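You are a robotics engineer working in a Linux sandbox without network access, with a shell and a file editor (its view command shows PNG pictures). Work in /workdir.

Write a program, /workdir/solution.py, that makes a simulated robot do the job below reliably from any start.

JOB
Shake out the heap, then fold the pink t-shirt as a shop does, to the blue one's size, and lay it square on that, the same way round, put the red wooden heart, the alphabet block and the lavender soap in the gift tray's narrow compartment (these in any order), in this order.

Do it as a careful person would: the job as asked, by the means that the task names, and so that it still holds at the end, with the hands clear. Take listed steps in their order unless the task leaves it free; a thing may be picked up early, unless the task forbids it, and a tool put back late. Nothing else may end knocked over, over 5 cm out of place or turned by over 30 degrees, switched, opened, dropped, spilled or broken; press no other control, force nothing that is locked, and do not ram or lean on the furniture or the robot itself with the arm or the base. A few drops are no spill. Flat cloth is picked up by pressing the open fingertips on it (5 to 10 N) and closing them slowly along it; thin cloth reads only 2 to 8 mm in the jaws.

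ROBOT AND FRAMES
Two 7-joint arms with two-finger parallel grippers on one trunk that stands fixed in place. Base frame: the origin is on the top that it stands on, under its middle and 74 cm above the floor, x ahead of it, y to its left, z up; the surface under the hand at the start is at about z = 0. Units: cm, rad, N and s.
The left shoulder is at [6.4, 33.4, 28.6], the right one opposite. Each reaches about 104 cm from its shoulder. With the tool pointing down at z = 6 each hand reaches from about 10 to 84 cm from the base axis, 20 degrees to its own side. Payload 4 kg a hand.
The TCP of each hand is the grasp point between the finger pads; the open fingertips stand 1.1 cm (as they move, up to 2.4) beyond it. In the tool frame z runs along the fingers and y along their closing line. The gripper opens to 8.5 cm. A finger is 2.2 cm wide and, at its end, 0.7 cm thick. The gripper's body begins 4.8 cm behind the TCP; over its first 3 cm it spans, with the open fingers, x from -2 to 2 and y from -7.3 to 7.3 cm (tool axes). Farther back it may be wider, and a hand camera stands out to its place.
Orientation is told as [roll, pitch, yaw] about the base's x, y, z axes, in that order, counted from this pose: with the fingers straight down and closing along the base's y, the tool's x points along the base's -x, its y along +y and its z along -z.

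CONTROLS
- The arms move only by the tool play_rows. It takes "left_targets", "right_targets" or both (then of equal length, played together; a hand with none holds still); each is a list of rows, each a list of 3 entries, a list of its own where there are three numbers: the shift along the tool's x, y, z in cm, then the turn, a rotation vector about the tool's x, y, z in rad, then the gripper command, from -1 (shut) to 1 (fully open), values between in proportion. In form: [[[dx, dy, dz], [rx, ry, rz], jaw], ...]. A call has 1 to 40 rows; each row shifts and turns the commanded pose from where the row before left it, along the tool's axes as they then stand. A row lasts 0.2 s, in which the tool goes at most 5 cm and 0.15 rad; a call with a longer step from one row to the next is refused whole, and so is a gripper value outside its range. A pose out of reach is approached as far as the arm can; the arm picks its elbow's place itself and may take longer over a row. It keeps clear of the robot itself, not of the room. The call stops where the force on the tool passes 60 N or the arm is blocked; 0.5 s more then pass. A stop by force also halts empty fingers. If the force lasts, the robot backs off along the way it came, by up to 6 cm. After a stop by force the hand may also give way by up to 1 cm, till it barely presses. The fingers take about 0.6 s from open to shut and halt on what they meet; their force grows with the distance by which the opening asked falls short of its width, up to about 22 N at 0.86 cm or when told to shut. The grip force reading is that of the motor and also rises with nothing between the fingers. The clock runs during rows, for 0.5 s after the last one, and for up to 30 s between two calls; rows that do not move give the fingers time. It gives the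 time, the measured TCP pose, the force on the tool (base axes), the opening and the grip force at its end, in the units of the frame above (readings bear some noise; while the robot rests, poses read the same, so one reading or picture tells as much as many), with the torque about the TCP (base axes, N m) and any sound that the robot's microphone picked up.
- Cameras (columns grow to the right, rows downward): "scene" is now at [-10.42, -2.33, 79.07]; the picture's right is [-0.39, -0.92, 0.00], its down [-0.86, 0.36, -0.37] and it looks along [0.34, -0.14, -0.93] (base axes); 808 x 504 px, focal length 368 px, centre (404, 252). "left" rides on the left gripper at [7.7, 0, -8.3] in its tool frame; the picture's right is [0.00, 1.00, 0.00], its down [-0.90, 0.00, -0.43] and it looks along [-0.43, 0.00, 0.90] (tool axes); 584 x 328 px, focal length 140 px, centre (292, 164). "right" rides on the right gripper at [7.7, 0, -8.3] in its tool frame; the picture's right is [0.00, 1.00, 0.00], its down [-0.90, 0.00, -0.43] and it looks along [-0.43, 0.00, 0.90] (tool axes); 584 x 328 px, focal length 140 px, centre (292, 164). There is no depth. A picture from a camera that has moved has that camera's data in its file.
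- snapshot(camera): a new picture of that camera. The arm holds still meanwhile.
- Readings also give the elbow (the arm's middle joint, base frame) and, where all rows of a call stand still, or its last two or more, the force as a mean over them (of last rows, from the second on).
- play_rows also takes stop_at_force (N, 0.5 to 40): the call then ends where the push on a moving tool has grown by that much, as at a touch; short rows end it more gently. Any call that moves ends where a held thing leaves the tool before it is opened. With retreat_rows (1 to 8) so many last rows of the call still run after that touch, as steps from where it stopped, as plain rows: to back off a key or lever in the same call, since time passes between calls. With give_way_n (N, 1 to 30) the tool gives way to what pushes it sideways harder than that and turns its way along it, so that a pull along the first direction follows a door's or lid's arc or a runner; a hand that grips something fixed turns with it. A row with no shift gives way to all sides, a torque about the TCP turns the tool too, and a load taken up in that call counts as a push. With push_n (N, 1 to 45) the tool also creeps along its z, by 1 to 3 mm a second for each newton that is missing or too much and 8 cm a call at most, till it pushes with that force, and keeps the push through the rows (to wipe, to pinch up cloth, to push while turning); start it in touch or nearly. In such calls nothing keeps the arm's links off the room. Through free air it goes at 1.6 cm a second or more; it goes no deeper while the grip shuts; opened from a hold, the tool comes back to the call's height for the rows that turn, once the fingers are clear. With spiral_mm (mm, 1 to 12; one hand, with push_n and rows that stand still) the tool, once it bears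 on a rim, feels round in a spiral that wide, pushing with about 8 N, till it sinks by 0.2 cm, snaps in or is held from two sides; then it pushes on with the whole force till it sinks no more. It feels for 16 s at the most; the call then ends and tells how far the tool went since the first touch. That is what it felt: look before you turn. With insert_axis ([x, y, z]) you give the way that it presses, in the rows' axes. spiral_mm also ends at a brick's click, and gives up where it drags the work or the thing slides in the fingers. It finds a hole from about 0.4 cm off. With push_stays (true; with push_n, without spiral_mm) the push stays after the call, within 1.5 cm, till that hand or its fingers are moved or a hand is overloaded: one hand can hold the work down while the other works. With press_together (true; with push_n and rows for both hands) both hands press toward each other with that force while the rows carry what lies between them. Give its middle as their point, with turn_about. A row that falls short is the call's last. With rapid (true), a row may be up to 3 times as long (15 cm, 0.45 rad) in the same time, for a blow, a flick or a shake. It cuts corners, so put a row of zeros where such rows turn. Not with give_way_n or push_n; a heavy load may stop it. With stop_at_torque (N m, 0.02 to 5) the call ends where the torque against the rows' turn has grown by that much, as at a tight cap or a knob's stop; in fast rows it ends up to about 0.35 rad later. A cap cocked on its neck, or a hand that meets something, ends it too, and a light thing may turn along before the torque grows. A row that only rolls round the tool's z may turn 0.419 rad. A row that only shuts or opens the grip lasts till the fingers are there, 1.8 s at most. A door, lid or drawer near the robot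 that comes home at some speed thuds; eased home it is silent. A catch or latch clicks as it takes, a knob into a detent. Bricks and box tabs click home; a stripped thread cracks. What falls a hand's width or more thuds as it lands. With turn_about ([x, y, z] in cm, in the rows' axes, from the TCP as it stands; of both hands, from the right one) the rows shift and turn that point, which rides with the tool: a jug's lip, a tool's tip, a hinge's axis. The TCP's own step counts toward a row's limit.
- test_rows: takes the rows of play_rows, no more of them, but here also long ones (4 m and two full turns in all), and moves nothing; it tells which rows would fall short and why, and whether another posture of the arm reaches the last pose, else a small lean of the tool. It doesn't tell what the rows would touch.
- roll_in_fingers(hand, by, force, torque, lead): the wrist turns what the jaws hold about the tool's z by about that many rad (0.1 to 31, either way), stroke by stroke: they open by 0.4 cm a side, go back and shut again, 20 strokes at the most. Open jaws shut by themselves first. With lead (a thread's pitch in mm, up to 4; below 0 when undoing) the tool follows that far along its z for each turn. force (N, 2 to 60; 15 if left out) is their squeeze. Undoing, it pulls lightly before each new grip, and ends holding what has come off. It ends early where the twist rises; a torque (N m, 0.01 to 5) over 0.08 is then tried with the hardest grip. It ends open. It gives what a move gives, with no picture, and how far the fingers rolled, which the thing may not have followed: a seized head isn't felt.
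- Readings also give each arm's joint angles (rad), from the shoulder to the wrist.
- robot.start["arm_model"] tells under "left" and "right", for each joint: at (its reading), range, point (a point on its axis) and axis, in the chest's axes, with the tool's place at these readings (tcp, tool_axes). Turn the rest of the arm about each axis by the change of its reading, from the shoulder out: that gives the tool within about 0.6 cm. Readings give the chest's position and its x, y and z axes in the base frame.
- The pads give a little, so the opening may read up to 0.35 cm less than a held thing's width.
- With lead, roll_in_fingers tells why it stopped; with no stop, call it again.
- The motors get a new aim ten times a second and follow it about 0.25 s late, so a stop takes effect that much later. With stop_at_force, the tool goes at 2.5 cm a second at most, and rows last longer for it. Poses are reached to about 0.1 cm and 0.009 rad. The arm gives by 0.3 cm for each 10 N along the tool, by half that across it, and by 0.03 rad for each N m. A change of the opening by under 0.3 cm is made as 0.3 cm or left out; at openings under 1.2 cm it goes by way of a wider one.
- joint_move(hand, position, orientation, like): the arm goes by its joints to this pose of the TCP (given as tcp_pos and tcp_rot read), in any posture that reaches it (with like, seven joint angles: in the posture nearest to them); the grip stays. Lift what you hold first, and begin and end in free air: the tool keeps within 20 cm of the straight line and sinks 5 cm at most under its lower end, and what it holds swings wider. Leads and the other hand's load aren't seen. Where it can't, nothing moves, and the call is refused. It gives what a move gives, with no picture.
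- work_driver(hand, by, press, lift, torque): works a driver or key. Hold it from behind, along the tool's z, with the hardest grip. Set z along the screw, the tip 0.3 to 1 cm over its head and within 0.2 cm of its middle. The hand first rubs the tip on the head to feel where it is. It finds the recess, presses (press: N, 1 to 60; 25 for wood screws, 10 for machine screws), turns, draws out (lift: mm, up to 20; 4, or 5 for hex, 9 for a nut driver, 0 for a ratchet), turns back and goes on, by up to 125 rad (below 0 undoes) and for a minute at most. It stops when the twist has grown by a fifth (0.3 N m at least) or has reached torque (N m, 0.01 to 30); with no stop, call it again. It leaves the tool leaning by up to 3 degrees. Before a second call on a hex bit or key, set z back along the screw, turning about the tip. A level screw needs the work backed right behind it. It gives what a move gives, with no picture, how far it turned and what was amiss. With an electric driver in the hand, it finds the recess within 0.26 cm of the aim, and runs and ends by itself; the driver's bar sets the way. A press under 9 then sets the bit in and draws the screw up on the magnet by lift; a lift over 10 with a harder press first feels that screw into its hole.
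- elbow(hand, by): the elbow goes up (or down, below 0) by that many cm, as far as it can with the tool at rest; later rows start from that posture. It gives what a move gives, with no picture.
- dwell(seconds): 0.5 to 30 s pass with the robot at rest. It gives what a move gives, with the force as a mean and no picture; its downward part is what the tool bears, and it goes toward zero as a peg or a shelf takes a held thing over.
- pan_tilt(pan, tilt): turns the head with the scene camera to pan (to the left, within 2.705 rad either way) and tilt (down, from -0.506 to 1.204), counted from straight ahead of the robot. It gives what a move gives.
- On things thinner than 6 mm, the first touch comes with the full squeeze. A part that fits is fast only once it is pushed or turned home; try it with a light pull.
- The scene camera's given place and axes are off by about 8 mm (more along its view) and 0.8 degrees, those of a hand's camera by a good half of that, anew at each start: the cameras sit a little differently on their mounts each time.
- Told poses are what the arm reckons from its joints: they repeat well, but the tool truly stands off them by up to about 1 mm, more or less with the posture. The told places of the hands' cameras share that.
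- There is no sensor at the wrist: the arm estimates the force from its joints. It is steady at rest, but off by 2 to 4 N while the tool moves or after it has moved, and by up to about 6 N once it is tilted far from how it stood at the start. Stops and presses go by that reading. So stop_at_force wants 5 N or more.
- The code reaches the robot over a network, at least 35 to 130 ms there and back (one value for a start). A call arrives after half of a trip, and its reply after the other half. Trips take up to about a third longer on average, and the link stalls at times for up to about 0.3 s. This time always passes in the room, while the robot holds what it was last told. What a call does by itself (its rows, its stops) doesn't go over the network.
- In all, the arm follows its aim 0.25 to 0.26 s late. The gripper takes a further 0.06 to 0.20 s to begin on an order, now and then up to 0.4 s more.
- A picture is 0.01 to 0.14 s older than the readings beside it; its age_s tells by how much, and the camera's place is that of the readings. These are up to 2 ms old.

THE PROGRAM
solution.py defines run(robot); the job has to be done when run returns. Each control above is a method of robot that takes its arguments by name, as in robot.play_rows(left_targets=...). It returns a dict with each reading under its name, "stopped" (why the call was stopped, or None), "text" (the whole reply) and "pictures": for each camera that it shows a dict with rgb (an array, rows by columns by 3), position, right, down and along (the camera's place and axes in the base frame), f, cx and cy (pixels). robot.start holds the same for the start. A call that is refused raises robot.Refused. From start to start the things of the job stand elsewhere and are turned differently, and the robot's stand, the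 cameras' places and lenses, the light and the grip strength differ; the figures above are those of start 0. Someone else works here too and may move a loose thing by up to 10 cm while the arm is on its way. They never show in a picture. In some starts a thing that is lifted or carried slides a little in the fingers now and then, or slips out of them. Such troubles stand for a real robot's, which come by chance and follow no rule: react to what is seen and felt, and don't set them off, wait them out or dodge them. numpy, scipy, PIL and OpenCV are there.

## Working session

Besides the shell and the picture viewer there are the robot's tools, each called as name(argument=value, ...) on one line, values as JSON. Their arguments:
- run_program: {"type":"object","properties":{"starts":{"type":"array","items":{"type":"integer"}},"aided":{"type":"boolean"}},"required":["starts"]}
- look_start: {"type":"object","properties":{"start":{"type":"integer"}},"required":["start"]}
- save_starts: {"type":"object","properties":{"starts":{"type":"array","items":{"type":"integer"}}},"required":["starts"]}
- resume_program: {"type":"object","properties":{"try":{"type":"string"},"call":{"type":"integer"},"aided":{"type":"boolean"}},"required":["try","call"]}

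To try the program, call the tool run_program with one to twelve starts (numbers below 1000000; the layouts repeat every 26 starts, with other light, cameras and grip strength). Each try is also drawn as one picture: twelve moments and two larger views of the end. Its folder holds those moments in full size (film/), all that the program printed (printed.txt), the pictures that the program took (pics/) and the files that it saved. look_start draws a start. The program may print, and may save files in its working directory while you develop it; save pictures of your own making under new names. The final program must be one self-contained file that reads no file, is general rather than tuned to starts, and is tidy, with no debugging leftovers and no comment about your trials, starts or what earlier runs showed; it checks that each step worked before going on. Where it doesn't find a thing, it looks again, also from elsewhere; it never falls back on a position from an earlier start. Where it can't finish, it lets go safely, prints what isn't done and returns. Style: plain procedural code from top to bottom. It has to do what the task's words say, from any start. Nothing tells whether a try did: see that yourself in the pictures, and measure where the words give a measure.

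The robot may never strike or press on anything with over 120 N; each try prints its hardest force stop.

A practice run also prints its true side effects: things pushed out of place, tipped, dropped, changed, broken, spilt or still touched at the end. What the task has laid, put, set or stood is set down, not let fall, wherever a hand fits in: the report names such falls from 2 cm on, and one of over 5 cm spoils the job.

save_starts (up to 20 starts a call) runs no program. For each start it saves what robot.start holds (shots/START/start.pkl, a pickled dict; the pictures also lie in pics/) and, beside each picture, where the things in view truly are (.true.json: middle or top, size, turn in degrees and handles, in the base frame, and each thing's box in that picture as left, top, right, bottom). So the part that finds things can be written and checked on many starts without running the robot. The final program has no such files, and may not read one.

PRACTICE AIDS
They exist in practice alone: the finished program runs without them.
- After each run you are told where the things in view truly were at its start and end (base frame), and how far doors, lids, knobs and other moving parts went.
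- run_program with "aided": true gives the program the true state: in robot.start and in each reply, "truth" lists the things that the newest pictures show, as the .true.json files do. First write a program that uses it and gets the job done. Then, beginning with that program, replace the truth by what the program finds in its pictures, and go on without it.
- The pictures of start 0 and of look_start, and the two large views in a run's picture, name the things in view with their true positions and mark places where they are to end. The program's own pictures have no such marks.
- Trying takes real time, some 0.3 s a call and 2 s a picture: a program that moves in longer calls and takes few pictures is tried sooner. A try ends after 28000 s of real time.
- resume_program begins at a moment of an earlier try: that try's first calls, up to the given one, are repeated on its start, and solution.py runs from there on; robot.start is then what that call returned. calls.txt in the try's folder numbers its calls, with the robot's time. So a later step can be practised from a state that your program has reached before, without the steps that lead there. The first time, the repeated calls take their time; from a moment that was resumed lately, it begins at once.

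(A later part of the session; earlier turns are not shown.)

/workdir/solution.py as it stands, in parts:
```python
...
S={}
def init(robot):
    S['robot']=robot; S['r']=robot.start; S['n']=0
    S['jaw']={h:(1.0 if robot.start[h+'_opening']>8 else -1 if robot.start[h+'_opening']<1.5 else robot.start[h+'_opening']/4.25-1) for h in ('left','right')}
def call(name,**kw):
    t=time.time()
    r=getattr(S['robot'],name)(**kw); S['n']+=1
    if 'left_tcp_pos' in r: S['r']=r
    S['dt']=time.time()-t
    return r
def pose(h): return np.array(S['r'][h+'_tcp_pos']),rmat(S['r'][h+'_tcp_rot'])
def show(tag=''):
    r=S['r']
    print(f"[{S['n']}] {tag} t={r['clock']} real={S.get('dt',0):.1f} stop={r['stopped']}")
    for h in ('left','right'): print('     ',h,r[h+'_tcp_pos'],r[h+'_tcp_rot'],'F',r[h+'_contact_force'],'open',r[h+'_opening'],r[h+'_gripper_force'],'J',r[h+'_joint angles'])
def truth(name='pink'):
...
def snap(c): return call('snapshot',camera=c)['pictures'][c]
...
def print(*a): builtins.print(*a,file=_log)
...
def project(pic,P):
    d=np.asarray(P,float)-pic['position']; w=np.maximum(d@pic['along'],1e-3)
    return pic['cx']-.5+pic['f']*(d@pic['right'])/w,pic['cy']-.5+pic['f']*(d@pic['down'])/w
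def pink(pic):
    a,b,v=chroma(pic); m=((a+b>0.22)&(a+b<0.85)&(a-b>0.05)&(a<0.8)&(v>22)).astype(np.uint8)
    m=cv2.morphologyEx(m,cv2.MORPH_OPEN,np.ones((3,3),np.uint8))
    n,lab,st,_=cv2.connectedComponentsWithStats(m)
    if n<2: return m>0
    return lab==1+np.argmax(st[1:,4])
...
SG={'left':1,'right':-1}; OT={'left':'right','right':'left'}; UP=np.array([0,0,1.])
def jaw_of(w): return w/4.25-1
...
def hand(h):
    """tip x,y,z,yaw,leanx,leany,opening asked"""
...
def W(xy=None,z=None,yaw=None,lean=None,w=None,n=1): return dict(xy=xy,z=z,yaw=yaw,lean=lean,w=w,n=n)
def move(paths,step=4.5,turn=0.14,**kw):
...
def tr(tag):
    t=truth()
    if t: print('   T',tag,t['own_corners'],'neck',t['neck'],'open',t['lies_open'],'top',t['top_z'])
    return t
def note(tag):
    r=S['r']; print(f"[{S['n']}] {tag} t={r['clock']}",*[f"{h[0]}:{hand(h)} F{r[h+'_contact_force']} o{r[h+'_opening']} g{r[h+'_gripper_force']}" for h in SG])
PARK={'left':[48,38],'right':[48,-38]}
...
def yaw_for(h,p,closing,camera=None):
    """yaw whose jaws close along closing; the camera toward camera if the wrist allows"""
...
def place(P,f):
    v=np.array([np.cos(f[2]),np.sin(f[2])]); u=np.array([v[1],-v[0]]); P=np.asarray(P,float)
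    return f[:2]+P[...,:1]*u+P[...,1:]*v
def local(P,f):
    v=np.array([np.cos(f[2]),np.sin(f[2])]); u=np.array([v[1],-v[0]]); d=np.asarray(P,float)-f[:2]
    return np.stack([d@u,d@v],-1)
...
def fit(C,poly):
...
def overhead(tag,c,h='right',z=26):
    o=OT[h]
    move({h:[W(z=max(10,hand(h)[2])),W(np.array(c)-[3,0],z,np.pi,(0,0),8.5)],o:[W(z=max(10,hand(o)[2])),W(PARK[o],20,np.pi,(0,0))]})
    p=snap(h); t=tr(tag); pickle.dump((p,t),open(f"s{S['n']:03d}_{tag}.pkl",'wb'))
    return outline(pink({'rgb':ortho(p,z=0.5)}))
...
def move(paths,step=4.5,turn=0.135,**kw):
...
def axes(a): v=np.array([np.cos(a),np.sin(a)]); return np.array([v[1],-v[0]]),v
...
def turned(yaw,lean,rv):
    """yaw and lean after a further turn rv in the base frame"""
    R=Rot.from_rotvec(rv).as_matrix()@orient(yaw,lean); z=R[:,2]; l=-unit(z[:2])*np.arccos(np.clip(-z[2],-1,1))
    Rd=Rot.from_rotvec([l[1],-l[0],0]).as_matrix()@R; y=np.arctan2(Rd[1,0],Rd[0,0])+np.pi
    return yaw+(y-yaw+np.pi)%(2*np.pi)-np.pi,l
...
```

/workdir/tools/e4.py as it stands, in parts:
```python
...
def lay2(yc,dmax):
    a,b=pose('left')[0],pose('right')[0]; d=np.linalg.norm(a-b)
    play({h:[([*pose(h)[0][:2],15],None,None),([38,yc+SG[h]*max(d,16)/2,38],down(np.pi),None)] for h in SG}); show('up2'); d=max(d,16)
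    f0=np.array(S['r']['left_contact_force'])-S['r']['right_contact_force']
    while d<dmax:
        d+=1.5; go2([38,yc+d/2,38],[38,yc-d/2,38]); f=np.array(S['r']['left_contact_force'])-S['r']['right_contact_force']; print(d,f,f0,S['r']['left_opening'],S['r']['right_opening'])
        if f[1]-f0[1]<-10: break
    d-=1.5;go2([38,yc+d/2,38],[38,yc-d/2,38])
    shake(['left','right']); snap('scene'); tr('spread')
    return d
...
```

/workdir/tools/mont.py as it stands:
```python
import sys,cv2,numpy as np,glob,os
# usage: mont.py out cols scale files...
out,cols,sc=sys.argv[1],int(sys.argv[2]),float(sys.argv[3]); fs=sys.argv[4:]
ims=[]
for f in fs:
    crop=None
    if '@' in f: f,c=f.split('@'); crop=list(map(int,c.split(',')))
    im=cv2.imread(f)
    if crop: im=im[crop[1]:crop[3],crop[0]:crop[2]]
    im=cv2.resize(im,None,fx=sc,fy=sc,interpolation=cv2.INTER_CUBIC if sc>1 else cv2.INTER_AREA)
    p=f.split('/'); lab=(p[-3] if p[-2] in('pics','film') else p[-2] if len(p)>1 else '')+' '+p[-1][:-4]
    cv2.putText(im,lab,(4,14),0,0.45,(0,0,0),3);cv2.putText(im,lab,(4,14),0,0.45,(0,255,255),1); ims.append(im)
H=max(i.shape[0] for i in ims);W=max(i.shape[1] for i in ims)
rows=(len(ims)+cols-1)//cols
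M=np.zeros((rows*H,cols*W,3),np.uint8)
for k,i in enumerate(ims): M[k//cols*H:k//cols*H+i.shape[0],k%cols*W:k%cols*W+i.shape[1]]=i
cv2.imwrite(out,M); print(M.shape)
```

View /workdir/out/m.png

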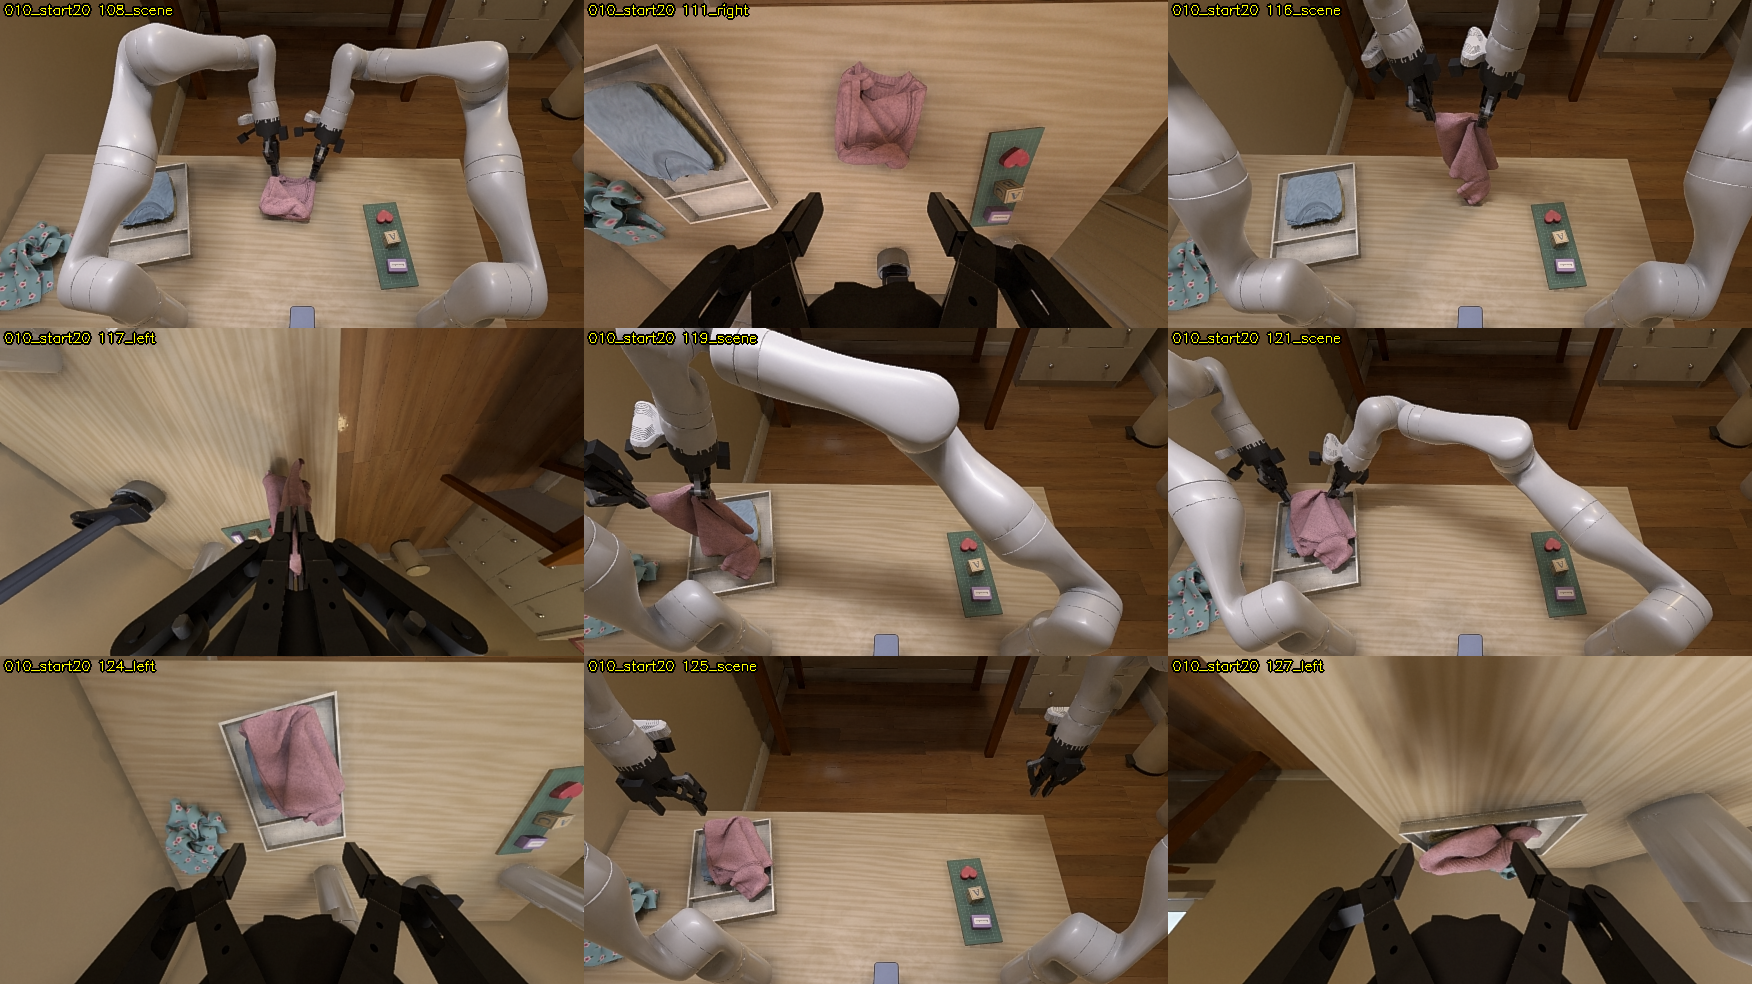

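```bash
cd /workdir; cat > tools/e8.py <<'E'
def row(h,js,**kw):
    r=call('play_rows',**{h+'_targets':[[[0,0,0],[0,0,0],jaw_of(w)] for w in js]},**kw); S['jaw'][h]=jaw_of(js[-1]); note(str(js)+str(kw)); print('      ',[l for l in r['text'].split('\n') if not l.startswith(('left','right','chest','head','clock'))])
def run(robot):
    init(robot); t0=time.time(); h='left'
    move({'right':[W([22,-3],7,np.pi*1.5,(0,-0.75),8.5)],h:[W([23,11.5],9,1.5*np.pi,(0,0),4)]}); snap('right'); snap('left')
    move({h:[W(z=2),W(z=0.1,n=2)]}); note('down'); snap('right'); snap('left')
    row(h,[4,4],push_n=7); snap('right')
    row(h,[3,2],push_n=7); snap('right')
    row(h,[1,0],push_n=7); snap('right'); snap('left')
    row(h,[0,0]); 
    move({h:[W(z=4,n=3)]}); note('up'); snap('right'); snap('left')
    row(h,[0.4,0]); snap('right')
    move({h:[W(z=1,n=3)]}); row(h,[2]); snap('right'); row(h,[4]); snap('right')
    move({h:[W(z=9,n=3)]}); snap('right'); snap('left')
    print('wall',time.time()-t0)
E
cat tools/{base,vis,mv2,mv3,e8}.py > solution.py; python -c "import solution"; cat runs/010_start20/calls.txt | tail -28 | cut -c1-200
```

```text
70 200.0 s play_rows
71 200.1 s snapshot
72 200.2 s test_rows
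73 200.3 s test_rows
74 201.3 s play_rows
75 201.4 s snapshot
76 205.5 s play_rows
77 222.7 s play_rows
78 226.5 s play_rows
79 226.6 s snapshot
80 229.2 s play_rows
81 232.8 s play_rows
82 232.9 s snapshot
83 236.7 s play_rows
84 249.3 s play_rows
85 251.7 s play_rows
86 251.7 s snapshot
87 251.8 s snapshot
88 255.9 s play_rows
89 256.0 s snapshot
90 259.7 s play_rows
91 259.8 s snapshot
92 263.4 s play_rows
93 268.4 s play_rows
94 268.5 s snapshot
95 268.6 s snapshot
96 271.9 s play_rows
97 272.0 s snapshot
```

resume_program(try="008_start20", call=71, aided=true)

```text
start 20: the program ran to its end; ended at 223 s after 27 calls; force stops 0; side effects: none; picture: runs/011_start20/film.png
truly, at the start (base frame, cm): pink baby t-shirt middle [36.3, 6.5, 3.0], its own corners (two of the hem, then the upper outer ends) [[37.8, 3.7, 0.1], [31.5, 1.2, 0.2], [28.6, 3.1, 0.1], [42.5, 11.8, 0.2]], the middle of its top edge [32.7, 5.3, 3.4], 22% lying open; red wooden heart middle [35.6, -23.2, 1.7], turned 96.0 degrees; gift tray's narrow compartment top [24.4, 42.2, 0.5], turned 102.0 degrees; alphabet block middle [27.9, -24.1, 2.6], turned 102.0 degrees; lavender soap middle [20.3, -24.9, 1.9], turned 91.0 degrees; small green board middle [27.9, -24.1, 0.4], turned 96.0 degrees
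truly, at the end (base frame, cm): pink baby t-shirt middle [35.1, 5.8, 0.9], its own corners (two of the hem, then the upper outer ends) [[21.8, 9.3, 2.1], [21.6, 6.8, 0.9], [43.4, 9.0, 1.7], [41.5, 0.9, 1.4]], the middle of its top edge [49.8, 4.4, 0.2], 47% lying open; red wooden heart middle [35.6, -23.2, 1.7], turned 96.0 degrees; gift tray's narrow compartment top [24.4, 42.2, 0.5], turned 102.0 degrees; alphabet block middle [27.9, -24.1, 2.6], turned 102.0 degrees; lavender soap middle [20.3, -24.9, 1.9], turned 91.0 degrees; small green board middle [27.9, -24.1, 0.4], turned 96.0 degrees; white gift tray middle [35.9, 44.7, 1.3], turned 102.0 degrees; folded blue baby t-shirt middle [40.1, 45.8, 3.5], turned 103.0 degrees; folded yellow baby t-shirt middle [39.6, 45.1, 1.5], turned 102.0 degrees
```

```bash
cd /workdir; cut -c1-400 runs/011_start20/log.txt; ls runs/011_start20/pics/*.png | tail -16;  python tools/mont.py out/m.png 5 2.2 $(ls runs/011_start20/pics/*.png | tail -15 | sed 's/png/png@205,70,380,230/')
```

```text
[4] down t=204.9 l:[22.9 11.6  0.4  4.7 -0.  -0.   4. ] F[-0.4, 1.5, 4.7] o4.08 g1.0 r:[22.  -3.1  7.   4.7  0.3 -0.6  8.5] F[0.9, -1.4, -0.8] o8.53 g0.1
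[7] [4, 4]{'push_n': 7} t=207.1 l:[23.1 11.5  0.4  4.7 -0.   0.   4. ] F[2.4, 0.9, 10.7] o3.16 g2.8 r:[22.  -3.1  7.   4.7  0.3 -0.6  8.5] F[0.9, -1.4, -0.8] o8.53 g0.0
       []
[9] [3, 2]{'push_n': 7} t=208.6 l:[23.1 11.5  0.5  4.7 -0.  -0.   2. ] F[1.5, 0.3, 8.8] o2.08 g2.1 r:[22.  -3.1  7.   4.7  0.3 -0.6  8.5] F[0.8, -1.3, -0.7] o8.53 g0.1
       []
[11] [1, 0]{'push_n': 7} t=214.7 l:[22.9 11.5  0.6  4.7 -0.   0.   0. ] F[0.5, -1.0, 6.4] o0.84 g10.4 r:[22.  -3.1  7.   4.7  0.3 -0.6  8.5] F[0.8, -1.3, -0.6] o8.53 g0.0
       []
[14] [0, 0]{} t=215.8 l:[22.9 11.5  0.6  4.7 -0.   0.   0. ] F[0.5, -0.8, 6.6] o0.84 g10.4 r:[22.  -3.1  7.   4.7  0.3 -0.6  8.5] F[1.0, -1.4, -0.7] o8.53 g0.3
       []
[15] up t=217.0 l:[22.8 11.6  3.7  4.7  0.  -0.   0. ] F[-0.1, -0.3, -0.9] o0.84 g9.4 r:[22.  -3.1  7.   4.7  0.3 -0.6  8.5] F[0.8, -1.4, -0.8] o8.53 g0.2
[18] [0.4, 0]{} t=218.2 l:[22.9 11.6  3.7  4.7  0.  -0.   0. ] F[0.0, -0.3, -1.2] o0.76 g14.9 r:[22.  -3.1  7.   4.7  0.3 -0.6  8.5] F[0.9, -1.4, -0.8] o8.53 g0.1
       []
[21] [2]{} t=220.5 l:[22.9 11.5  1.1  4.7  0.  -0.   2. ] F[-1.3, -0.1, -0.9] o1.96 g0.0 r:[22.  -3.1  7.   4.7  0.3 -0.6  8.5] F[0.7, -1.4, -0.7] o8.53 g0.0
       []
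[23] [4]{} t=221.8 l:[22.9 11.5  1.1  4.7  0.  -0.   4. ] F[-1.3, -0.2, -1.0] o3.96 g0.1 r:[22.  -3.1  7.   4.7  0.3 -0.6  8.5] F[0.8, -1.3, -0.6] o8.53 g0.0
       []
wall 87.83909273147583
runs/011_start20/pics/099_right.png
runs/011_start20/pics/101_right.png
runs/011_start20/pics/102_left.png
runs/011_start20/pics/104_right.png
runs/011_start20/pics/105_left.png
runs/011_start20/pics/107_right.png
runs/011_start20/pics/109_right.png
runs/011_start20/pics/112_right.png
runs/011_start20/pics/113_left.png
runs/011_start20/pics/116_right.png
runs/011_start20/pics/117_left.png
runs/011_start20/pics/119_right.png
runs/011_start20/pics/122_right.png
runs/011_start20/pics/124_right.png
runs/011_start20/pics/126_right.png
runs/011_start20/pics/127_left.png
(1056, 1925, 3)
```

View /workdir/out/m.png

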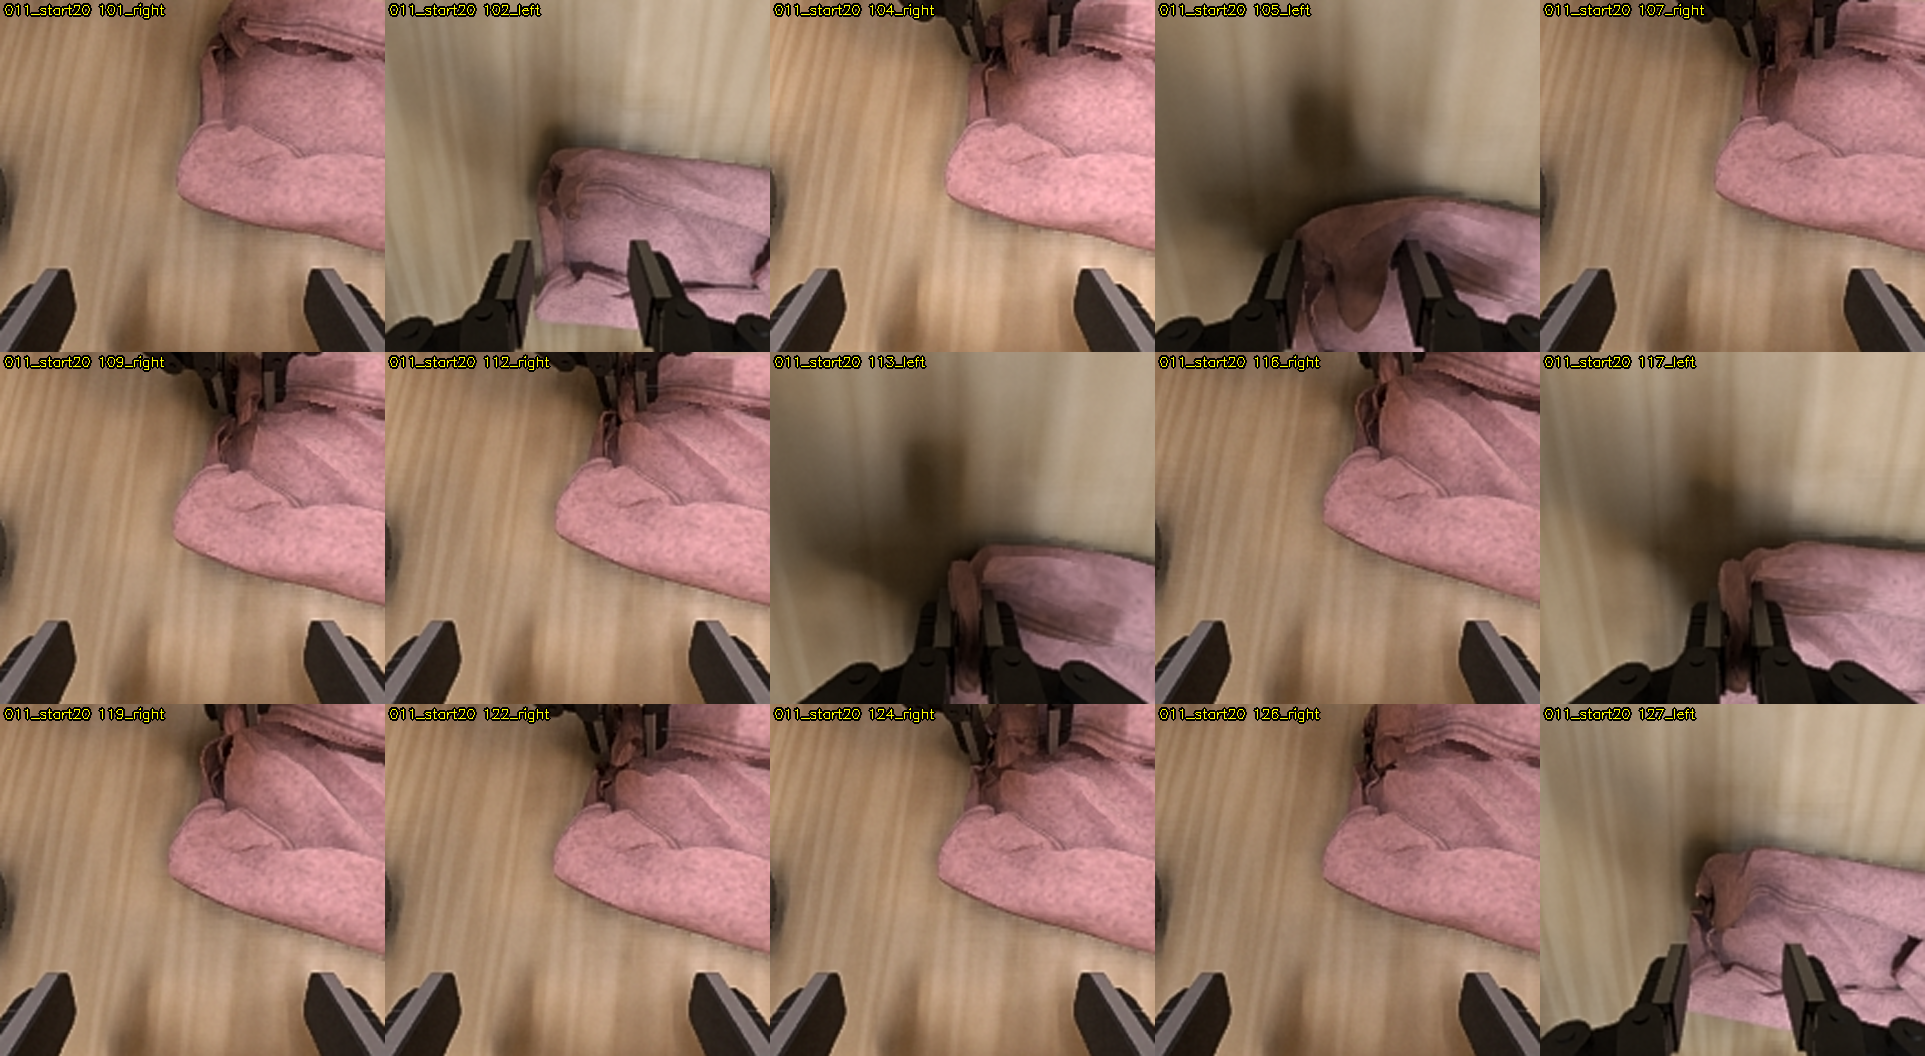

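```bash
cd /workdir
cat > tools/e9.py <<'E'
def edge_seen(h,p,out,reach=3.0):
    pic=snap(h); m=pink(pic); side=np.array([-out[1],out[0]]); t=np.arange(-reach,reach,0.1)
    P=p+t[:,None,None]*out+np.linspace(-0.9,0.9,7)[None,:,None]*side
    u,v=project(pic,np.dstack([P,np.full(P.shape[:2],0.6)]))
    f=m[np.clip(v.round().astype(int),0,327),np.clip(u.round().astype(int),0,583)].mean(1)
    k=np.nonzero(f>0.5)[0]
    d=t[k.max()] if len(k) else 0; print('   edge shift',h,round(d,2))
    return p+out*d
def tighten(hs):
    call('play_rows',**{h+'_targets':[[[0,0,0],[0,0,0],j] for j in (jaw_of(0.35),-1)] for h in hs})
def pinch_edge(T,w=4.,bite=2.5,z=0.,force=7):
    """T: hand->(edge point,outward,yaw,lean); returns where the cloth leaves the fingers"""
    move({h:[W(z=max(8,hand(h)[2])),W(p+o*(w/2-bite),z+8,yaw,lean,w)] for h,(p,o,yaw,lean) in T.items()})
    E={h:edge_seen(h,p,o) for h,(p,o,yaw,lean) in T.items()}
    move({h:[W(E[h]+o*(w/2-bite),z+3.5),W(z=z+0.2+np.linalg.norm(hand(h)[4:6]),n=2)] for h,(p,o,yaw,lean) in T.items()}); note('down')
    rows={}
    for h,(p,o,yaw,lean) in T.items():
        s=(pose(h)[1].T@np.r_[-o,0]*w/2/4).tolist()
        rows[h+'_targets']=[[[0,0,0],[0,0,0],jaw_of(w)]]*2+[[s,[0,0,0],jaw_of(w*k/4)] for k in (3,2,1,0)]+[[[0,0,0],[0,0,0],-1]]; S['jaw'][h]=-1
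    call('play_rows',push_n=force,**rows); note('pinched')
    move({h:[W(z=z+1.5,n=2)] for h in T})
    weak=[h for h in T if S['r'][h+'_gripper_force']<15]
    if weak: tighten(weak)
    note('lifted')
    return {h:E[h]-T[h][1]*bite for h in T}
def let_go(D,z,w=1.8,far=3.5):
    move({h:[W(w=w,n=2),W(n=1),W(hand(h)[:2]+d*far*.6,z+0.4,n=3),W(hand(h)[:2]+d*far,z+1.5,n=2),W(z=z+7)] for h,d in D.items()})
def side_fold(f,s,C,line=7.8):
    L=local(C,f); u,v=axes(f[2]); u=u*s
    G=np.array([[s*(s*L[abs(L[:,1]-y)<0.6,0]).max(),y] for y in (1.8,20.5)])
    P=place(G,f); far=int(np.argmax(P[:,0])); fh='left' if P[:,1].mean()>0 else 'right'
    K={fh:far,OT[fh]:1-far}
    T={h:(P[k],u,yaw_for(h,P[k],u),np.zeros(2)) for h,k in K.items()}
    E=pinch_edge(T); paths={}
    for h in K:
        g=local(E[h],f); r=s*g[0]-line; paths[h]=[]
        for a in np.linspace(0,np.pi,9)[2:]:
            paths[h].append(W(place([s*(line+r*np.cos(a)+0.5*a/np.pi),g[1]],f),1.2+0.7*r*np.sin(a),lean=-u*0.7*a/np.pi,n=2))
    move(paths); note('folded'); snap('scene')
    let_go({h:-u for h in K},1.2)
def strip_frame(C,a0):
    (cx,cy),(w,h),a=cv2.minAreaRect(C.astype(np.float32)); a=np.radians(a)
    a=a0+(a-a0+np.pi/4)%(np.pi/2)-np.pi/4; f=np.array([cx,cy,a]); L=local(C,f)
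    return f,L
def near_corners(f,L,x0,**kw):
    u,v=axes(f[2]); T={}
    for h in SG:
        x=-SG[h]*x0; T[h]=(place([x,L[abs(L[:,0]-x)<0.5,1].min()],f),-v,1.5*np.pi+f[2],-SG[h]*u*0.2)
    E=pinch_edge(T,**kw); return T,{h:local(E[h],f) for h in E}
def hem_fold(C,a0,length):
    f,L=strip_frame(C,a0); u,v=axes(f[2]); top=L[:,1].max(); print('strip',f,L.min(0),L.max(0))
    T,G=near_corners(f,L,5.8); line=top-length+1; paths={}
    for h,g in G.items():
        r=line-g[1]; paths[h]=[]
        for a in np.linspace(0,np.pi,9)[1:]:
            y,l=turned(*T[h][2:],-np.r_[u,0]*0.6*a/np.pi)
            paths[h].append(W(place([g[0],line-r*np.cos(a)-1.5*a/np.pi],f),1.2+1.0*a/np.pi+0.7*r*np.sin(a),y,l,n=2))
    move(paths); note('folded'); snap('scene')
    let_go({h:v for h in G},2.2)
def carry_I(C,a0,blue,ab):
    f,L=strip_frame(C,a0); u,v=axes(f[2]); print('packet',f,L.min(0),L.max(0)); top=L[:,1].max()
    T,G=near_corners(f,L,6.0,w=4.5,bite=3); ln=top-np.mean([g[1] for g in G.values()]); ub,vb=axes(ab)
    move({h:[W(place(G[h],f)+v*a,z,n=2) for a,z in [(1,4),(4,9),(9,15),(12,24)]] for h in SG}); note('up'); snap('scene'); snap('left')
    def at(h,a,z,phi,n=3):
        y,l=turned(1.5*np.pi+ab,-SG[h]*ub*0.2,-np.r_[ub,0]*phi)
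        return W(blue+ub*G[h][0]+vb*((ln+2.5)/2-2.5-a),4.5+z,y,l,n=n)
    move({h:[at(h,ln+1,ln+5,0)] for h in SG},step=3); snap('scene')
    move({h:[at(h,a,z,l) for a,z,l in [(ln+1,ln,0),(ln*.75,ln*.78,.15),(ln*.45,ln*.52,.3),(ln*.2,ln*.27,.45),(0,1.2,.6)]] for h in SG}); note('laid'); snap('scene')
    let_go({h:vb for h in SG},5.7,w=2.4)
    move({h:[W(z=16)] for h in SG})
def finish():
    move({'right':[W(PARK['right'],20,np.pi,(0,0))],'left':[W([36,45],24,np.pi,(0,0),8.5)]}); p=snap('left'); t=tr('end'); pickle.dump((p,t),open('end.pkl','wb')); snap('scene')
    move({'left':[W([42,25],9,np.pi*0.5,(0,-0.6),8.5)]}); snap('left')
def shake(hs,n=2,amp=10):
    move({h:[W(z=hand(h)[2]-amp),W(z=hand(h)[2])]*n for h in hs},step=14,rapid=True)
def run(robot):
    init(robot); t0=time.time(); yc=6; note('start'); d=18
    both=lambda x,z,d,**k:{h:[W([x,yc+SG[h]*d/2],z,**k)] for h in SG}
    move({h:[W(z=13)] for h in SG}); tighten(SG); move(both(38,36,d,yaw=np.pi))
    pull=lambda:S['r']['left_contact_force'][1]-S['r']['right_contact_force'][1]
    f0=pull()
    while d<30:
        d+=1; move(both(38,36,d)); print(d,pull()-f0)
        if pull()-f0<-7: break
    d-=1; move(both(38,36,d)); shake(SG); snap('scene'); tr('spread')
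    move({h:[W([x,yc+SG[h]*d/2],z) for x,z in [(51,32),(47,20),(38,10),(29,4),(22.5,0.7)]] for h in SG}); note('laid'); snap('scene')
    let_go({h:np.array([-1,0]) for h in SG},0.4)
    C=overhead('flat',[36,5]); f,e=fit(C,SHIRT); print(f,e)
    side_fold(f,1,C); C=overhead('f1',[36,5],z=22)
    side_fold(f,-1,C); C=overhead('f2',[36,5],z=22)
    hem_fold(C,f[2],17.5)
    C=overhead('f3',[42,5],z=18)
    carry_I(C,f[2],np.array([40.1,45.8]),np.radians(13)); finish()
    print('wall',time.time()-t0)
E
cat tools/{base,vis,mv2,mv3,e9}.py > solution.py; python -c "import solution"
```

```text
(no output)
```

resume_program(try="007_start20", call=51, aided=true)

```text
start 20: the program ran to its end; ended at 262 s after 73 calls; force stops 0; side effects: none; picture: runs/012_start20/film.png
truly, at the start (base frame, cm): pink baby t-shirt middle [36.3, 6.5, 3.0], its own corners (two of the hem, then the upper outer ends) [[37.8, 3.7, 0.1], [31.5, 1.2, 0.2], [28.6, 3.1, 0.1], [42.5, 11.8, 0.2]], the middle of its top edge [32.7, 5.3, 3.4], 22% lying open; red wooden heart middle [35.6, -23.2, 1.7], turned 96.0 degrees; gift tray's narrow compartment top [24.4, 42.2, 0.5], turned 102.0 degrees; alphabet block middle [27.9, -24.1, 2.6], turned 102.0 degrees; lavender soap middle [20.3, -24.9, 1.9], turned 91.0 degrees; small green board middle [27.9, -24.1, 0.4], turned 96.0 degrees
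truly, at the end (base frame, cm): pink baby t-shirt middle [34.5, 3.5, 0.9], its own corners (two of the hem, then the upper outer ends) [[18.9, 13.8, 2.1], [19.4, 3.6, 0.8], [43.7, -5.9, 1.4], [40.8, 1.0, 2.5]], the middle of its top edge [48.8, 1.2, 0.3], 61% lying open; red wooden heart middle [35.6, -23.2, 1.7], turned 96.0 degrees; gift tray's narrow compartment top [24.4, 42.2, 0.5], turned 102.0 degrees; alphabet block middle [27.9, -24.1, 2.6], turned 102.0 degrees; lavender soap middle [20.3, -24.9, 1.9], turned 91.0 degrees; folded blue baby t-shirt middle [40.1, 45.8, 3.5], turned 103.0 degrees; folded yellow baby t-shirt middle [39.6, 45.1, 1.5], turned 102.0 degrees; white gift tray middle [35.9, 44.7, 1.3], turned 102.0 degrees; small green board middle [27.9, -24.1, 0.4], turned 96.0 degrees
```

```bash
cd /workdir; cut -c1-300 runs/012_start20/log.txt; ls runs/012_start20/pics/*.png | wc -l;  python tools/mont.py out/m.png 5 1.0 $(ls runs/012_start20/pics/*.png | tail -25 | sed 's/\(left\|right\).png/\1.png@100,0,484,260/;s/scene.png/scene.png@200,50,584,310/')
```

```text
[0] start t=132.3 l:[38.1 18.9 35.6  3.1  0.   0.   0. ] F[-2.6, -10.0, -1.2] o0.44 g22.1 r:[38.  -4.9 35.6  3.2 -0.  -0.   0. ] F[0.8, 9.2, -0.4] o0.4 g21.3
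SHORT left 0.9 [38.1 15.8 35.6  3.2  0.  -0.   0. ] [38.  15.  36.   3.1 -0.   0.   0. ] [0.052, 0.154, -0.525, 1.478, 0.079, 1.534, -0.592] clock: 142.9
left_tcp_pos: [38.1, 15.77, 38.03]
left_tcp_rot: [-0.003, -0.002, -3.124]
left_contact_force: [1.0, 0.7, -1.4]
left_moment: [-0.19, 0.29, -0.18]
left_opening: 0.32
left_gripper_force: 21.
SHORT right 0.9 [37.9 -3.7 35.5  3.1  0.   0.   0. ] [38.  -3.  36.   3.1 -0.  -0.   0. ] [0.953, 0.286, 0.307, 1.297, -0.084, 1.573, -0.672] clock: 142.9
left_tcp_pos: [38.1, 15.77, 38.03]
left_tcp_rot: [-0.003, -0.002, -3.124]
left_contact_force: [1.0, 0.7, -1.4]
left_moment: [-0.19, 0.29, -0.18]
left_opening: 0.32
left_gripper_force: 21.
19 -0.9999999999999998
20 -1.7999999999999998
21 -3.8
22 -4.8999999999999995
23 -7.3
   T spread [[36.7, 17.1, 36.2], [39.0, -5.0, 36.4], [44.7, -8.0, 11.9], [40.0, 19.0, 9.9]] neck [37.2, 4.3, 6.0] open 0.18 top 38.2
[12] laid t=153.3 l:[22.6 17.   0.7  3.2  0.1 -0.1  0. ] F[-0.1, -0.8, 1.5] o0.36 g21.5 r:[22.5 -5.1  0.6  3.1 -0.   0.   0. ] F[0.8, 0.1, 0.2] o0.4 g21.8
   T flat [[21.1, 18.6, 1.3], [18.8, -3.6, 2.3], [45.8, -6.0, 1.8], [46.0, 22.0, 1.8]] neck [50.0, 2.2, 0.2] open 0.84 top 2.8
[20.5  6.5  6.1] 1.0385549819636728
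   edge shift right -0.4
   edge shift left -0.7
[20] down t=166.1 l:[20.6 -5.   0.2  3.  -0.  -0.   4. ] F[0.0, -0.6, -1.2] o4.12 g0.0 r:[39.2 -8.2  0.3  3.   0.   0.   4. ] F[-1.8, -0.8, 2.1] o4.0 g0.3
[21] pinched t=168.1 l:[20.9 -3.3  0.2  3.   0.   0.   0. ] F[-0.7, -2.8, 6.4] o0.28 g5.9 r:[39.6 -6.2  0.4  3.   0.  -0.   0. ] F[-0.7, -2.4, 6.4] o0.4 g21.8
[23] lifted t=170.3 l:[21.  -3.   1.1  3.   0.   0.   0. ] F[-1.0, -0.2, -2.1] o0.24 g21.9 r:[39.5 -6.3  1.2  3.   0.  -0.   0. ] F[1.0, -1.8, -0.8] o0.4 g21.9
[24] folded t=173.7 l:[21.4 -0.4  1.2  3.   0.2  0.6  0. ] F[0.0, -0.2, 0.0] o0.24 g21.9 r:[39.9 -2.5  1.2  3.   0.1  0.7  0. ] F[0.9, -3.9, 0.6] o0.4 g22.0
   T f1 [[20.8, 18.4, 1.5], [19.6, 2.1, 0.6], [46.1, -3.0, 1.7], [46.0, 22.0, 1.8]] neck [50.0, 2.3, 0.2] open 0.73 top 5.2
   edge shift left -1.8
   edge shift right -0.3
[32] down t=184.6 l:[43.2 20.6  0.2  3.   0.  -0.   4. ] F[-0.7, 0.7, -0.9] o3.96 g0.2 r:[23.8 16.3  0.2  3.   0.   0.   4. ] F[-0.5, -0.8, 1.7] o4.04 g0.0
[33] pinched t=186.5 l:[43.1 18.7  0.2  3.  -0.   0.   0. ] F[0.4, 2.0, 8.0] o0.44 g3.5 r:[23.7 14.5  0.2  3.  -0.  -0.   0. ] F[-0.1, 1.7, 5.8] o0.4 g5.1
[35] lifted t=193.3 l:[43.  18.7  1.1  3.   0.   0.   0. ] F[-0.5, -0.5, -0.7] o0.48 g4.3 r:[23.6 14.4  1.2  3.  -0.  -0.   0. ] F[-0.9, 0.1, 0.2] o0.32 g22.6
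[36] folded t=196.7 l:[40.8  4.4  1.1  3.  -0.1 -0.7  0. ] F[0.2, 0.6, -0.8] o0.48 g3.4 r:[23.4 14.1  1.2  3.  -0.1 -0.7  0. ] F[2.5, 1.2, 1.8] o0.32 g21.8
   T f2 [[19.3, 12.4, 2.3], [19.6, 2.0, 0.8], [45.9, -5.4, 1.6], [42.1, 1.0, 2.5]] neck [50.0, 1.9, 0.2] open 0.58 top 3.2
strip [33.4  2.1  6.1] [-10.4 -17.2] [10.4 17.3]
SHORT left 20.3 [32.8 23.4 13.7  7.2  0.   0.1  4. ] [18.6 10.   8.  10.9  0.   0.2  4. ] [1.309, 0.838, 1.829, 2.265, -0.892, 1.379, -3.065] clock: 218.7
left_tcp_pos: [32.81, 23.67, 16.13]
left_tcp_rot: [-0.051, 0.09, 0.878]
left_contact_force: [-0.1, 0.8, 0.1]
left_moment: [-0.14, -0.06, -0.18]
left_opening: 3.35
left_gripper_force: 0.0

SHORT right 9.9 [24.5  1.8 14.3  7.4 -0.  -0.1  4. ] [17.6 -1.5  8.  10.9 -0.  -0.2  4. ] [0.33, 0.503, -0.997, 1.979, 0.552, 0.836, 2.649] clock: 218.7
left_tcp_pos: [32.81, 23.67, 16.13]
left_tcp_rot: [-0.051, 0.09, 0.878]
left_contact_force: [-0.1, 0.8, 0.1]
left_moment: [-0.14, -0.06, -0.18]
left_opening: 3.35
left_gripper_force: 0.0

   edge shift left -0.4
   edge shift right -0.4
SHORT left 21.2 [31.2 22.  12.7  7.2  0.   0.1  4. ] [19.  10.   0.3  7.2  0.   0.1  4. ] [1.363, 0.878, 1.85, 2.314, -0.922, 1.386, -3.061] clock: 220.8
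left_tcp_pos: [31.29, 22.28, 15.06]
left_tcp_rot: [-0.051, 0.09, 0.878]
left_contact_force: [-0.5, 0.3, -0.4]
left_moment: [-0.07, -0.04, -0.04]
left_opening: 4.04
left_gripper_force: 0.0
SHORT right 13.3 [23.2  1.  12.2  7.4 -0.  -0.1  4. ] [18.  -1.6  0.3  7.4 -0.  -0.1  4. ] [0.271, 0.618, -1.161, 2.047, 0.768, 0.853, 2.41] clock: 220.8
left_tcp_pos: [31.29, 22.28, 15.06]
left_tcp_rot: [-0.051, 0.09, 0.878]
left_contact_force: [-0.5, 0.3, -0.4]
left_moment: [-0.07, -0.04, -0.04]
left_opening: 4.04
left_gripper_force: 0.0
[45] down t=220.8 l:[31.2 22.  12.7  7.2  0.   0.1  4. ] F[-0.5, 0.3, -0.4] o4.04 g0.0 r:[23.2  1.  12.2  7.4 -0.  -0.1  4. ] F[0.4, -0.7, 0.2] o4.0 g0.0
[46] pinched t=222.7 l:[33.2 21.6 11.9  7.2  0.   0.1  0. ] F[0.2, 1.1, -1.5] o0.0 g17.8 r:[25.2  0.8 11.4  7.4 -0.  -0.1  0. ] F[-0.4, 0.4, 1.0] o0.0 g18.0
[47] lifted t=223.9 l:[33.2 21.7  1.5  7.2  0.   0.1  0. ] F[-0.2, 0.2, -1.2] o0.0 g17.9 r:[25.2  0.8  1.5  7.4 -0.  -0.1  0. ] F[0.4, -1.0, -0.8] o0.0 g18.1
SHORT left 22.4 [31.2 21.3  0.1  7.4 -0.   0.1  0. ] [47.4  6.   2.2 10.9  0.6  0.1  0. ] [1.15, 1.051, 1.412, 2.524, -1.449, 1.185, -2.902] clock: 226.5
left_tcp_pos: [31.11, 21.64, 2.48]
left_tcp_rot: [-0.098, 0.101, 1.068]
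left_contact_force: [5.0, -2.3, 9.5]
left_moment: [0.03, -0.16, -0.05]
left_opening: 0.0
left_gripper_force: 17.8
l
SHORT right 23.4 [23.   2.   0.4  7.6 -0.1 -0.1  0. ] [45.1 -5.4  2.2 10.8  0.6 -0.3  0. ] [0.468, 0.946, -1.059, 2.171, 1.408, 0.857, 2.025] clock: 226.5
left_tcp_pos: [31.11, 21.64, 2.48]
left_tcp_rot: [-0.098, 0.101, 1.068]
left_contact_force: [5.0, -2.3, 9.5]
left_moment: [0.03, -0.16, -0.05]
left_opening: 0.0
left_gripper_force: 17.8
l
[49] folded t=226.5 l:[31.2 21.3  0.1  7.4 -0.   0.1  0. ] F[5.0, -2.3, 9.5] o0.0 g17.8 r:[23.   2.   0.4  7.6 -0.1 -0.1  0. ] F[5.9, -5.1, 26.4] o0.0 g17.8
STOPPED stopped in row 9 (left hand): the arm was blocked (arm near the other arm); the commanded pose is now the measured one
SHORT left 6.3 [33.9 21.   3.   7.4 -0.   0.1  1.8] [34.7 20.8  9.2  7.4 -0.   0.1  1.8] [1.175, 0.993, 1.477, 2.414, -1.309, 1.203, -3.053] clock: 235.1
left_tcp_pos: [33.79, 21.32, 5.38]
left_tcp_rot: [-0.089, 0.103, 1.068]
left_contact_force: [-0.5, -1.9, -1.1]
left_moment: [0.25, -0.07, -0.04]
left_opening: 1.8
left_gripper_force: 0.0

SHORT right 7.0 [25.6  1.5  2.3  7.6 -0.1 -0.1  1.8] [26.5  1.5  9.2  7.6 -0.1 -0.1  1.8] [0.363, 0.92, -1.103, 2.131, 1.312, 0.867, 2.197] clock: 235.1
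left_tcp_pos: [33.79, 21.32, 5.38]
left_tcp_rot: [-0.089, 0.103, 1.068]
left_contact_force: [-0.5, -1.9, -1.1]
left_moment: [0.25, -0.07, -0.04]
left_opening: 1.8
left_gripper_force: 0.0

SHORT right 20.3 [25.6  1.5  3.2  7.6 -0.1 -0.1  8.5] [39.   5.  18.   3.1  0.   0.   8.5] [0.351, 0.902, -1.126, 2.126, 1.279, 0.88, 2.224] clock: 236.0
left_tcp_pos: [33.82, 21.31, 6.35]
left_tcp_rot: [-0.089, 0.103, 1.068]
left_contact_force: [0.0, 0.6, -1.7]
left_moment: [-0.06, -0.07, -0.2]
left_opening: 1.8
left_gripper_force: 0.1
le
SHORT left 27.3 [33.9 21.   4.   7.4 -0.   0.1  1.8] [48.  38.  20.   3.1  0.   0.   1.8] [1.197, 1.033, 1.566, 2.405, -1.279, 1.288, -3.056] clock: 236.0
left_tcp_pos: [33.82, 21.31, 6.35]
left_tcp_rot: [-0.089, 0.103, 1.068]
left_contact_force: [0.0, 0.6, -1.7]
left_moment: [-0.06, -0.07, -0.2]
left_opening: 1.8
left_gripper_force: 0.1
le
   T f3 [[18.9, 13.8, 2.1], [19.4, 3.6, 0.7], [43.7, -5.9, 1.4], [40.8, 1.0, 2.5]] neck [48.8, 1.2, 0.3] open 0.61 top 2.9
packet [34.6  3.7  6.1] [-12.6 -18.2] [12.6 18.2]
STOPPED stopped in row 1 (left hand): the arm was blocked (arm near the other arm); the commanded pose is now the measured one
SHORT left 12.7 [33.9 21.   4.   7.4 -0.   0.1  4.5] [26.6 11.3  8.  10.8  0.   0.2  4.5] [1.196, 1.033, 1.566, 2.405, -1.279, 1.288, -3.056] clock: 236.8
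left_tcp_pos: [33.82, 21.33, 6.34]
left_tcp_rot: [-0.089, 0.105, 1.07]
left_contact_force: [-1.6, -0.3, -0.8]
left_moment: [0.08, -0.2, -0.11]
left_opening: 1.8
left_gripper_force: 0.0
le
SHORT right 10.4 [25.6  1.5  3.2  7.6 -0.1 -0.1  4.5] [16.3  1.1  8.  10.8 -0.  -0.2  4.5] [0.353, 0.901, -1.124, 2.126, 1.278, 0.88, 2.224] clock: 236.8
left_tcp_pos: [33.82, 21.33, 6.34]
left_tcp_rot: [-0.089, 0.105, 1.07]
left_contact_force: [-1.6, -0.3, -0.8]
left_moment: [0.08, -0.2, -0.11]
left_opening: 1.8
left_gripper_force: 0.0
le
   edge shift left 2.9
   edge shift right 0.0
STOPPED stopped in row 1 (left hand): the arm was blocked (arm near the other arm); the commanded pose is now the measured one
SHORT left 14.1 [33.9 21.   4.   7.4 -0.   0.1  4.5] [23.8 11.9  0.3  7.4 -0.   0.1  4.5] [1.197, 1.033, 1.566, 2.405, -1.279, 1.288, -3.056] clock: 237.7
left_tcp_pos: [33.82, 21.31, 6.35]
left_tcp_rot: [-0.089, 0.105, 1.068]
left_contact_force: [-1.5, -0.1, -0.6]
left_moment: [0.05, -0.18, -0.11]
left_opening: 4.48
left_gripper_force: 0.1
SHORT right 9.7 [25.6  1.5  3.2  7.6 -0.1 -0.1  4.5] [16.3  1.1  0.3  7.6 -0.1 -0.1  4.5] [0.351, 0.902, -1.126, 2.124, 1.276, 0.881, 2.225] clock: 237.7
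left_tcp_pos: [33.82, 21.31, 6.35]
left_tcp_rot: [-0.089, 0.105, 1.068]
left_contact_force: [-1.5, -0.1, -0.6]
left_moment: [0.05, -0.18, -0.11]
left_opening: 4.48
left_gripper_force: 0.1
[57] down t=237.7 l:[33.9 21.   4.   7.4 -0.   0.1  4.5] F[-1.5, -0.1, -0.6] o4.48 g0.1 r:[25.6  1.5  3.2  7.6 -0.1 -0.1  4.5] F[1.1, -1.0, 1.7] o4.6 g0.0
[58] pinched t=239.7 l:[36.4 20.1  3.7  7.4 -0.   0.1  0. ] F[-1.2, 0.4, -0.4] o0.0 g18.1 r:[27.7  0.3  2.   7.6 -0.1 -0.1  0. ] F[-1.6, -1.6, -0.5] o0.0 g18.2
STOPPED stopped in row 1 (left hand): the arm was blocked (forearm on the other arm); the commanded pose is now the measured one
SHORT left 2.6 [36.6 19.8  4.1  7.4 -0.   0.2  0. ] [36.4 20.1  1.5  7.4 -0.   0.1  0. ] [1.176, 1.119, 1.604, 2.339, -1.326, 1.41, -3.074] clock: 240.4
left_tcp_pos: [36.46, 20.16, 6.42]
left_tcp_rot: [-0.115, 0.119, 1.068]
left_contact_force: [0.0, -0.2, -0.6]
left_moment: [0.0, 0.1, -0.16]
left_opening: 0.0
left_gripper_force: 17.6
lef
[59] lifted t=240.4 l:[36.6 19.8  4.1  7.4 -0.   0.2  0. ] F[0.0, -0.2, -0.6] o0.0 g17.6 r:[27.7 -0.1  1.6  7.6 -0.1 -0.1  0. ] F[1.0, -2.1, 1.5] o0.0 g17.9
STOPPED stopped in row 1 (left hand): the arm was blocked (forearm on the other arm); the commanded pose is now the measured one
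SHORT left 22.6 [36.6 19.8  4.1  7.4 -0.   0.2  0. ] [37.8  9.2 24.   7.4 -0.   0.2  0. ] [1.178, 1.121, 1.604, 2.337, -1.325, 1.412, -3.077] clock: 241.1
left_tcp_pos: [36.45, 20.14, 6.42]
left_tcp_rot: [-0.113, 0.119, 1.068]
left_contact_force: [0.3, 0.8, -1.7]
left_moment: [-0.21, 0.28, -0.09]
left_opening: 0.0
left_gripper_force: 17.6
l
SHORT right 22.6 [27.7 -0.1  1.6  7.6 -0.1 -0.1  0. ] [30.3 -1.6 24.   7.6 -0.1 -0.1  0. ] [0.295, 0.941, -1.096, 2.112, 1.281, 0.874, 2.295] clock: 241.1
left_tcp_pos: [36.45, 20.14, 6.42]
left_tcp_rot: [-0.113, 0.119, 1.068]
left_contact_force: [0.3, 0.8, -1.7]
left_moment: [-0.21, 0.28, -0.09]
left_opening: 0.0
left_gripper_force: 17.6
l
[60] up t=241.1 l:[36.6 19.8  4.1  7.4 -0.   0.2  0. ] F[0.3, 0.8, -1.7] o0.0 g17.6 r:[27.7 -0.1  1.6  7.6 -0.1 -0.1  0. ] F[0.4, -1.9, 1.1] o0.0 g17.4
[65] laid t=250.5 l:[52.6 54.8  5.7  5.   0.5  0.3  0. ] F[-1.0, 1.9, 0.7] o0.0 g17.4 r:[55.3 43.2  5.8  4.9 -0.1 -0.8  0. ] F[-1.3, 2.4, 0.5] o0.0 g17.6
   T end [[18.9, 13.8, 2.1], [19.4, 3.6, 0.8], [43.7, -5.9, 1.4], [40.8, 1.0, 2.5]] neck [48.8, 1.2, 0.3] open 0.61 top 2.9
wall 294.59678530693054
25
(1300, 1920, 3)
```

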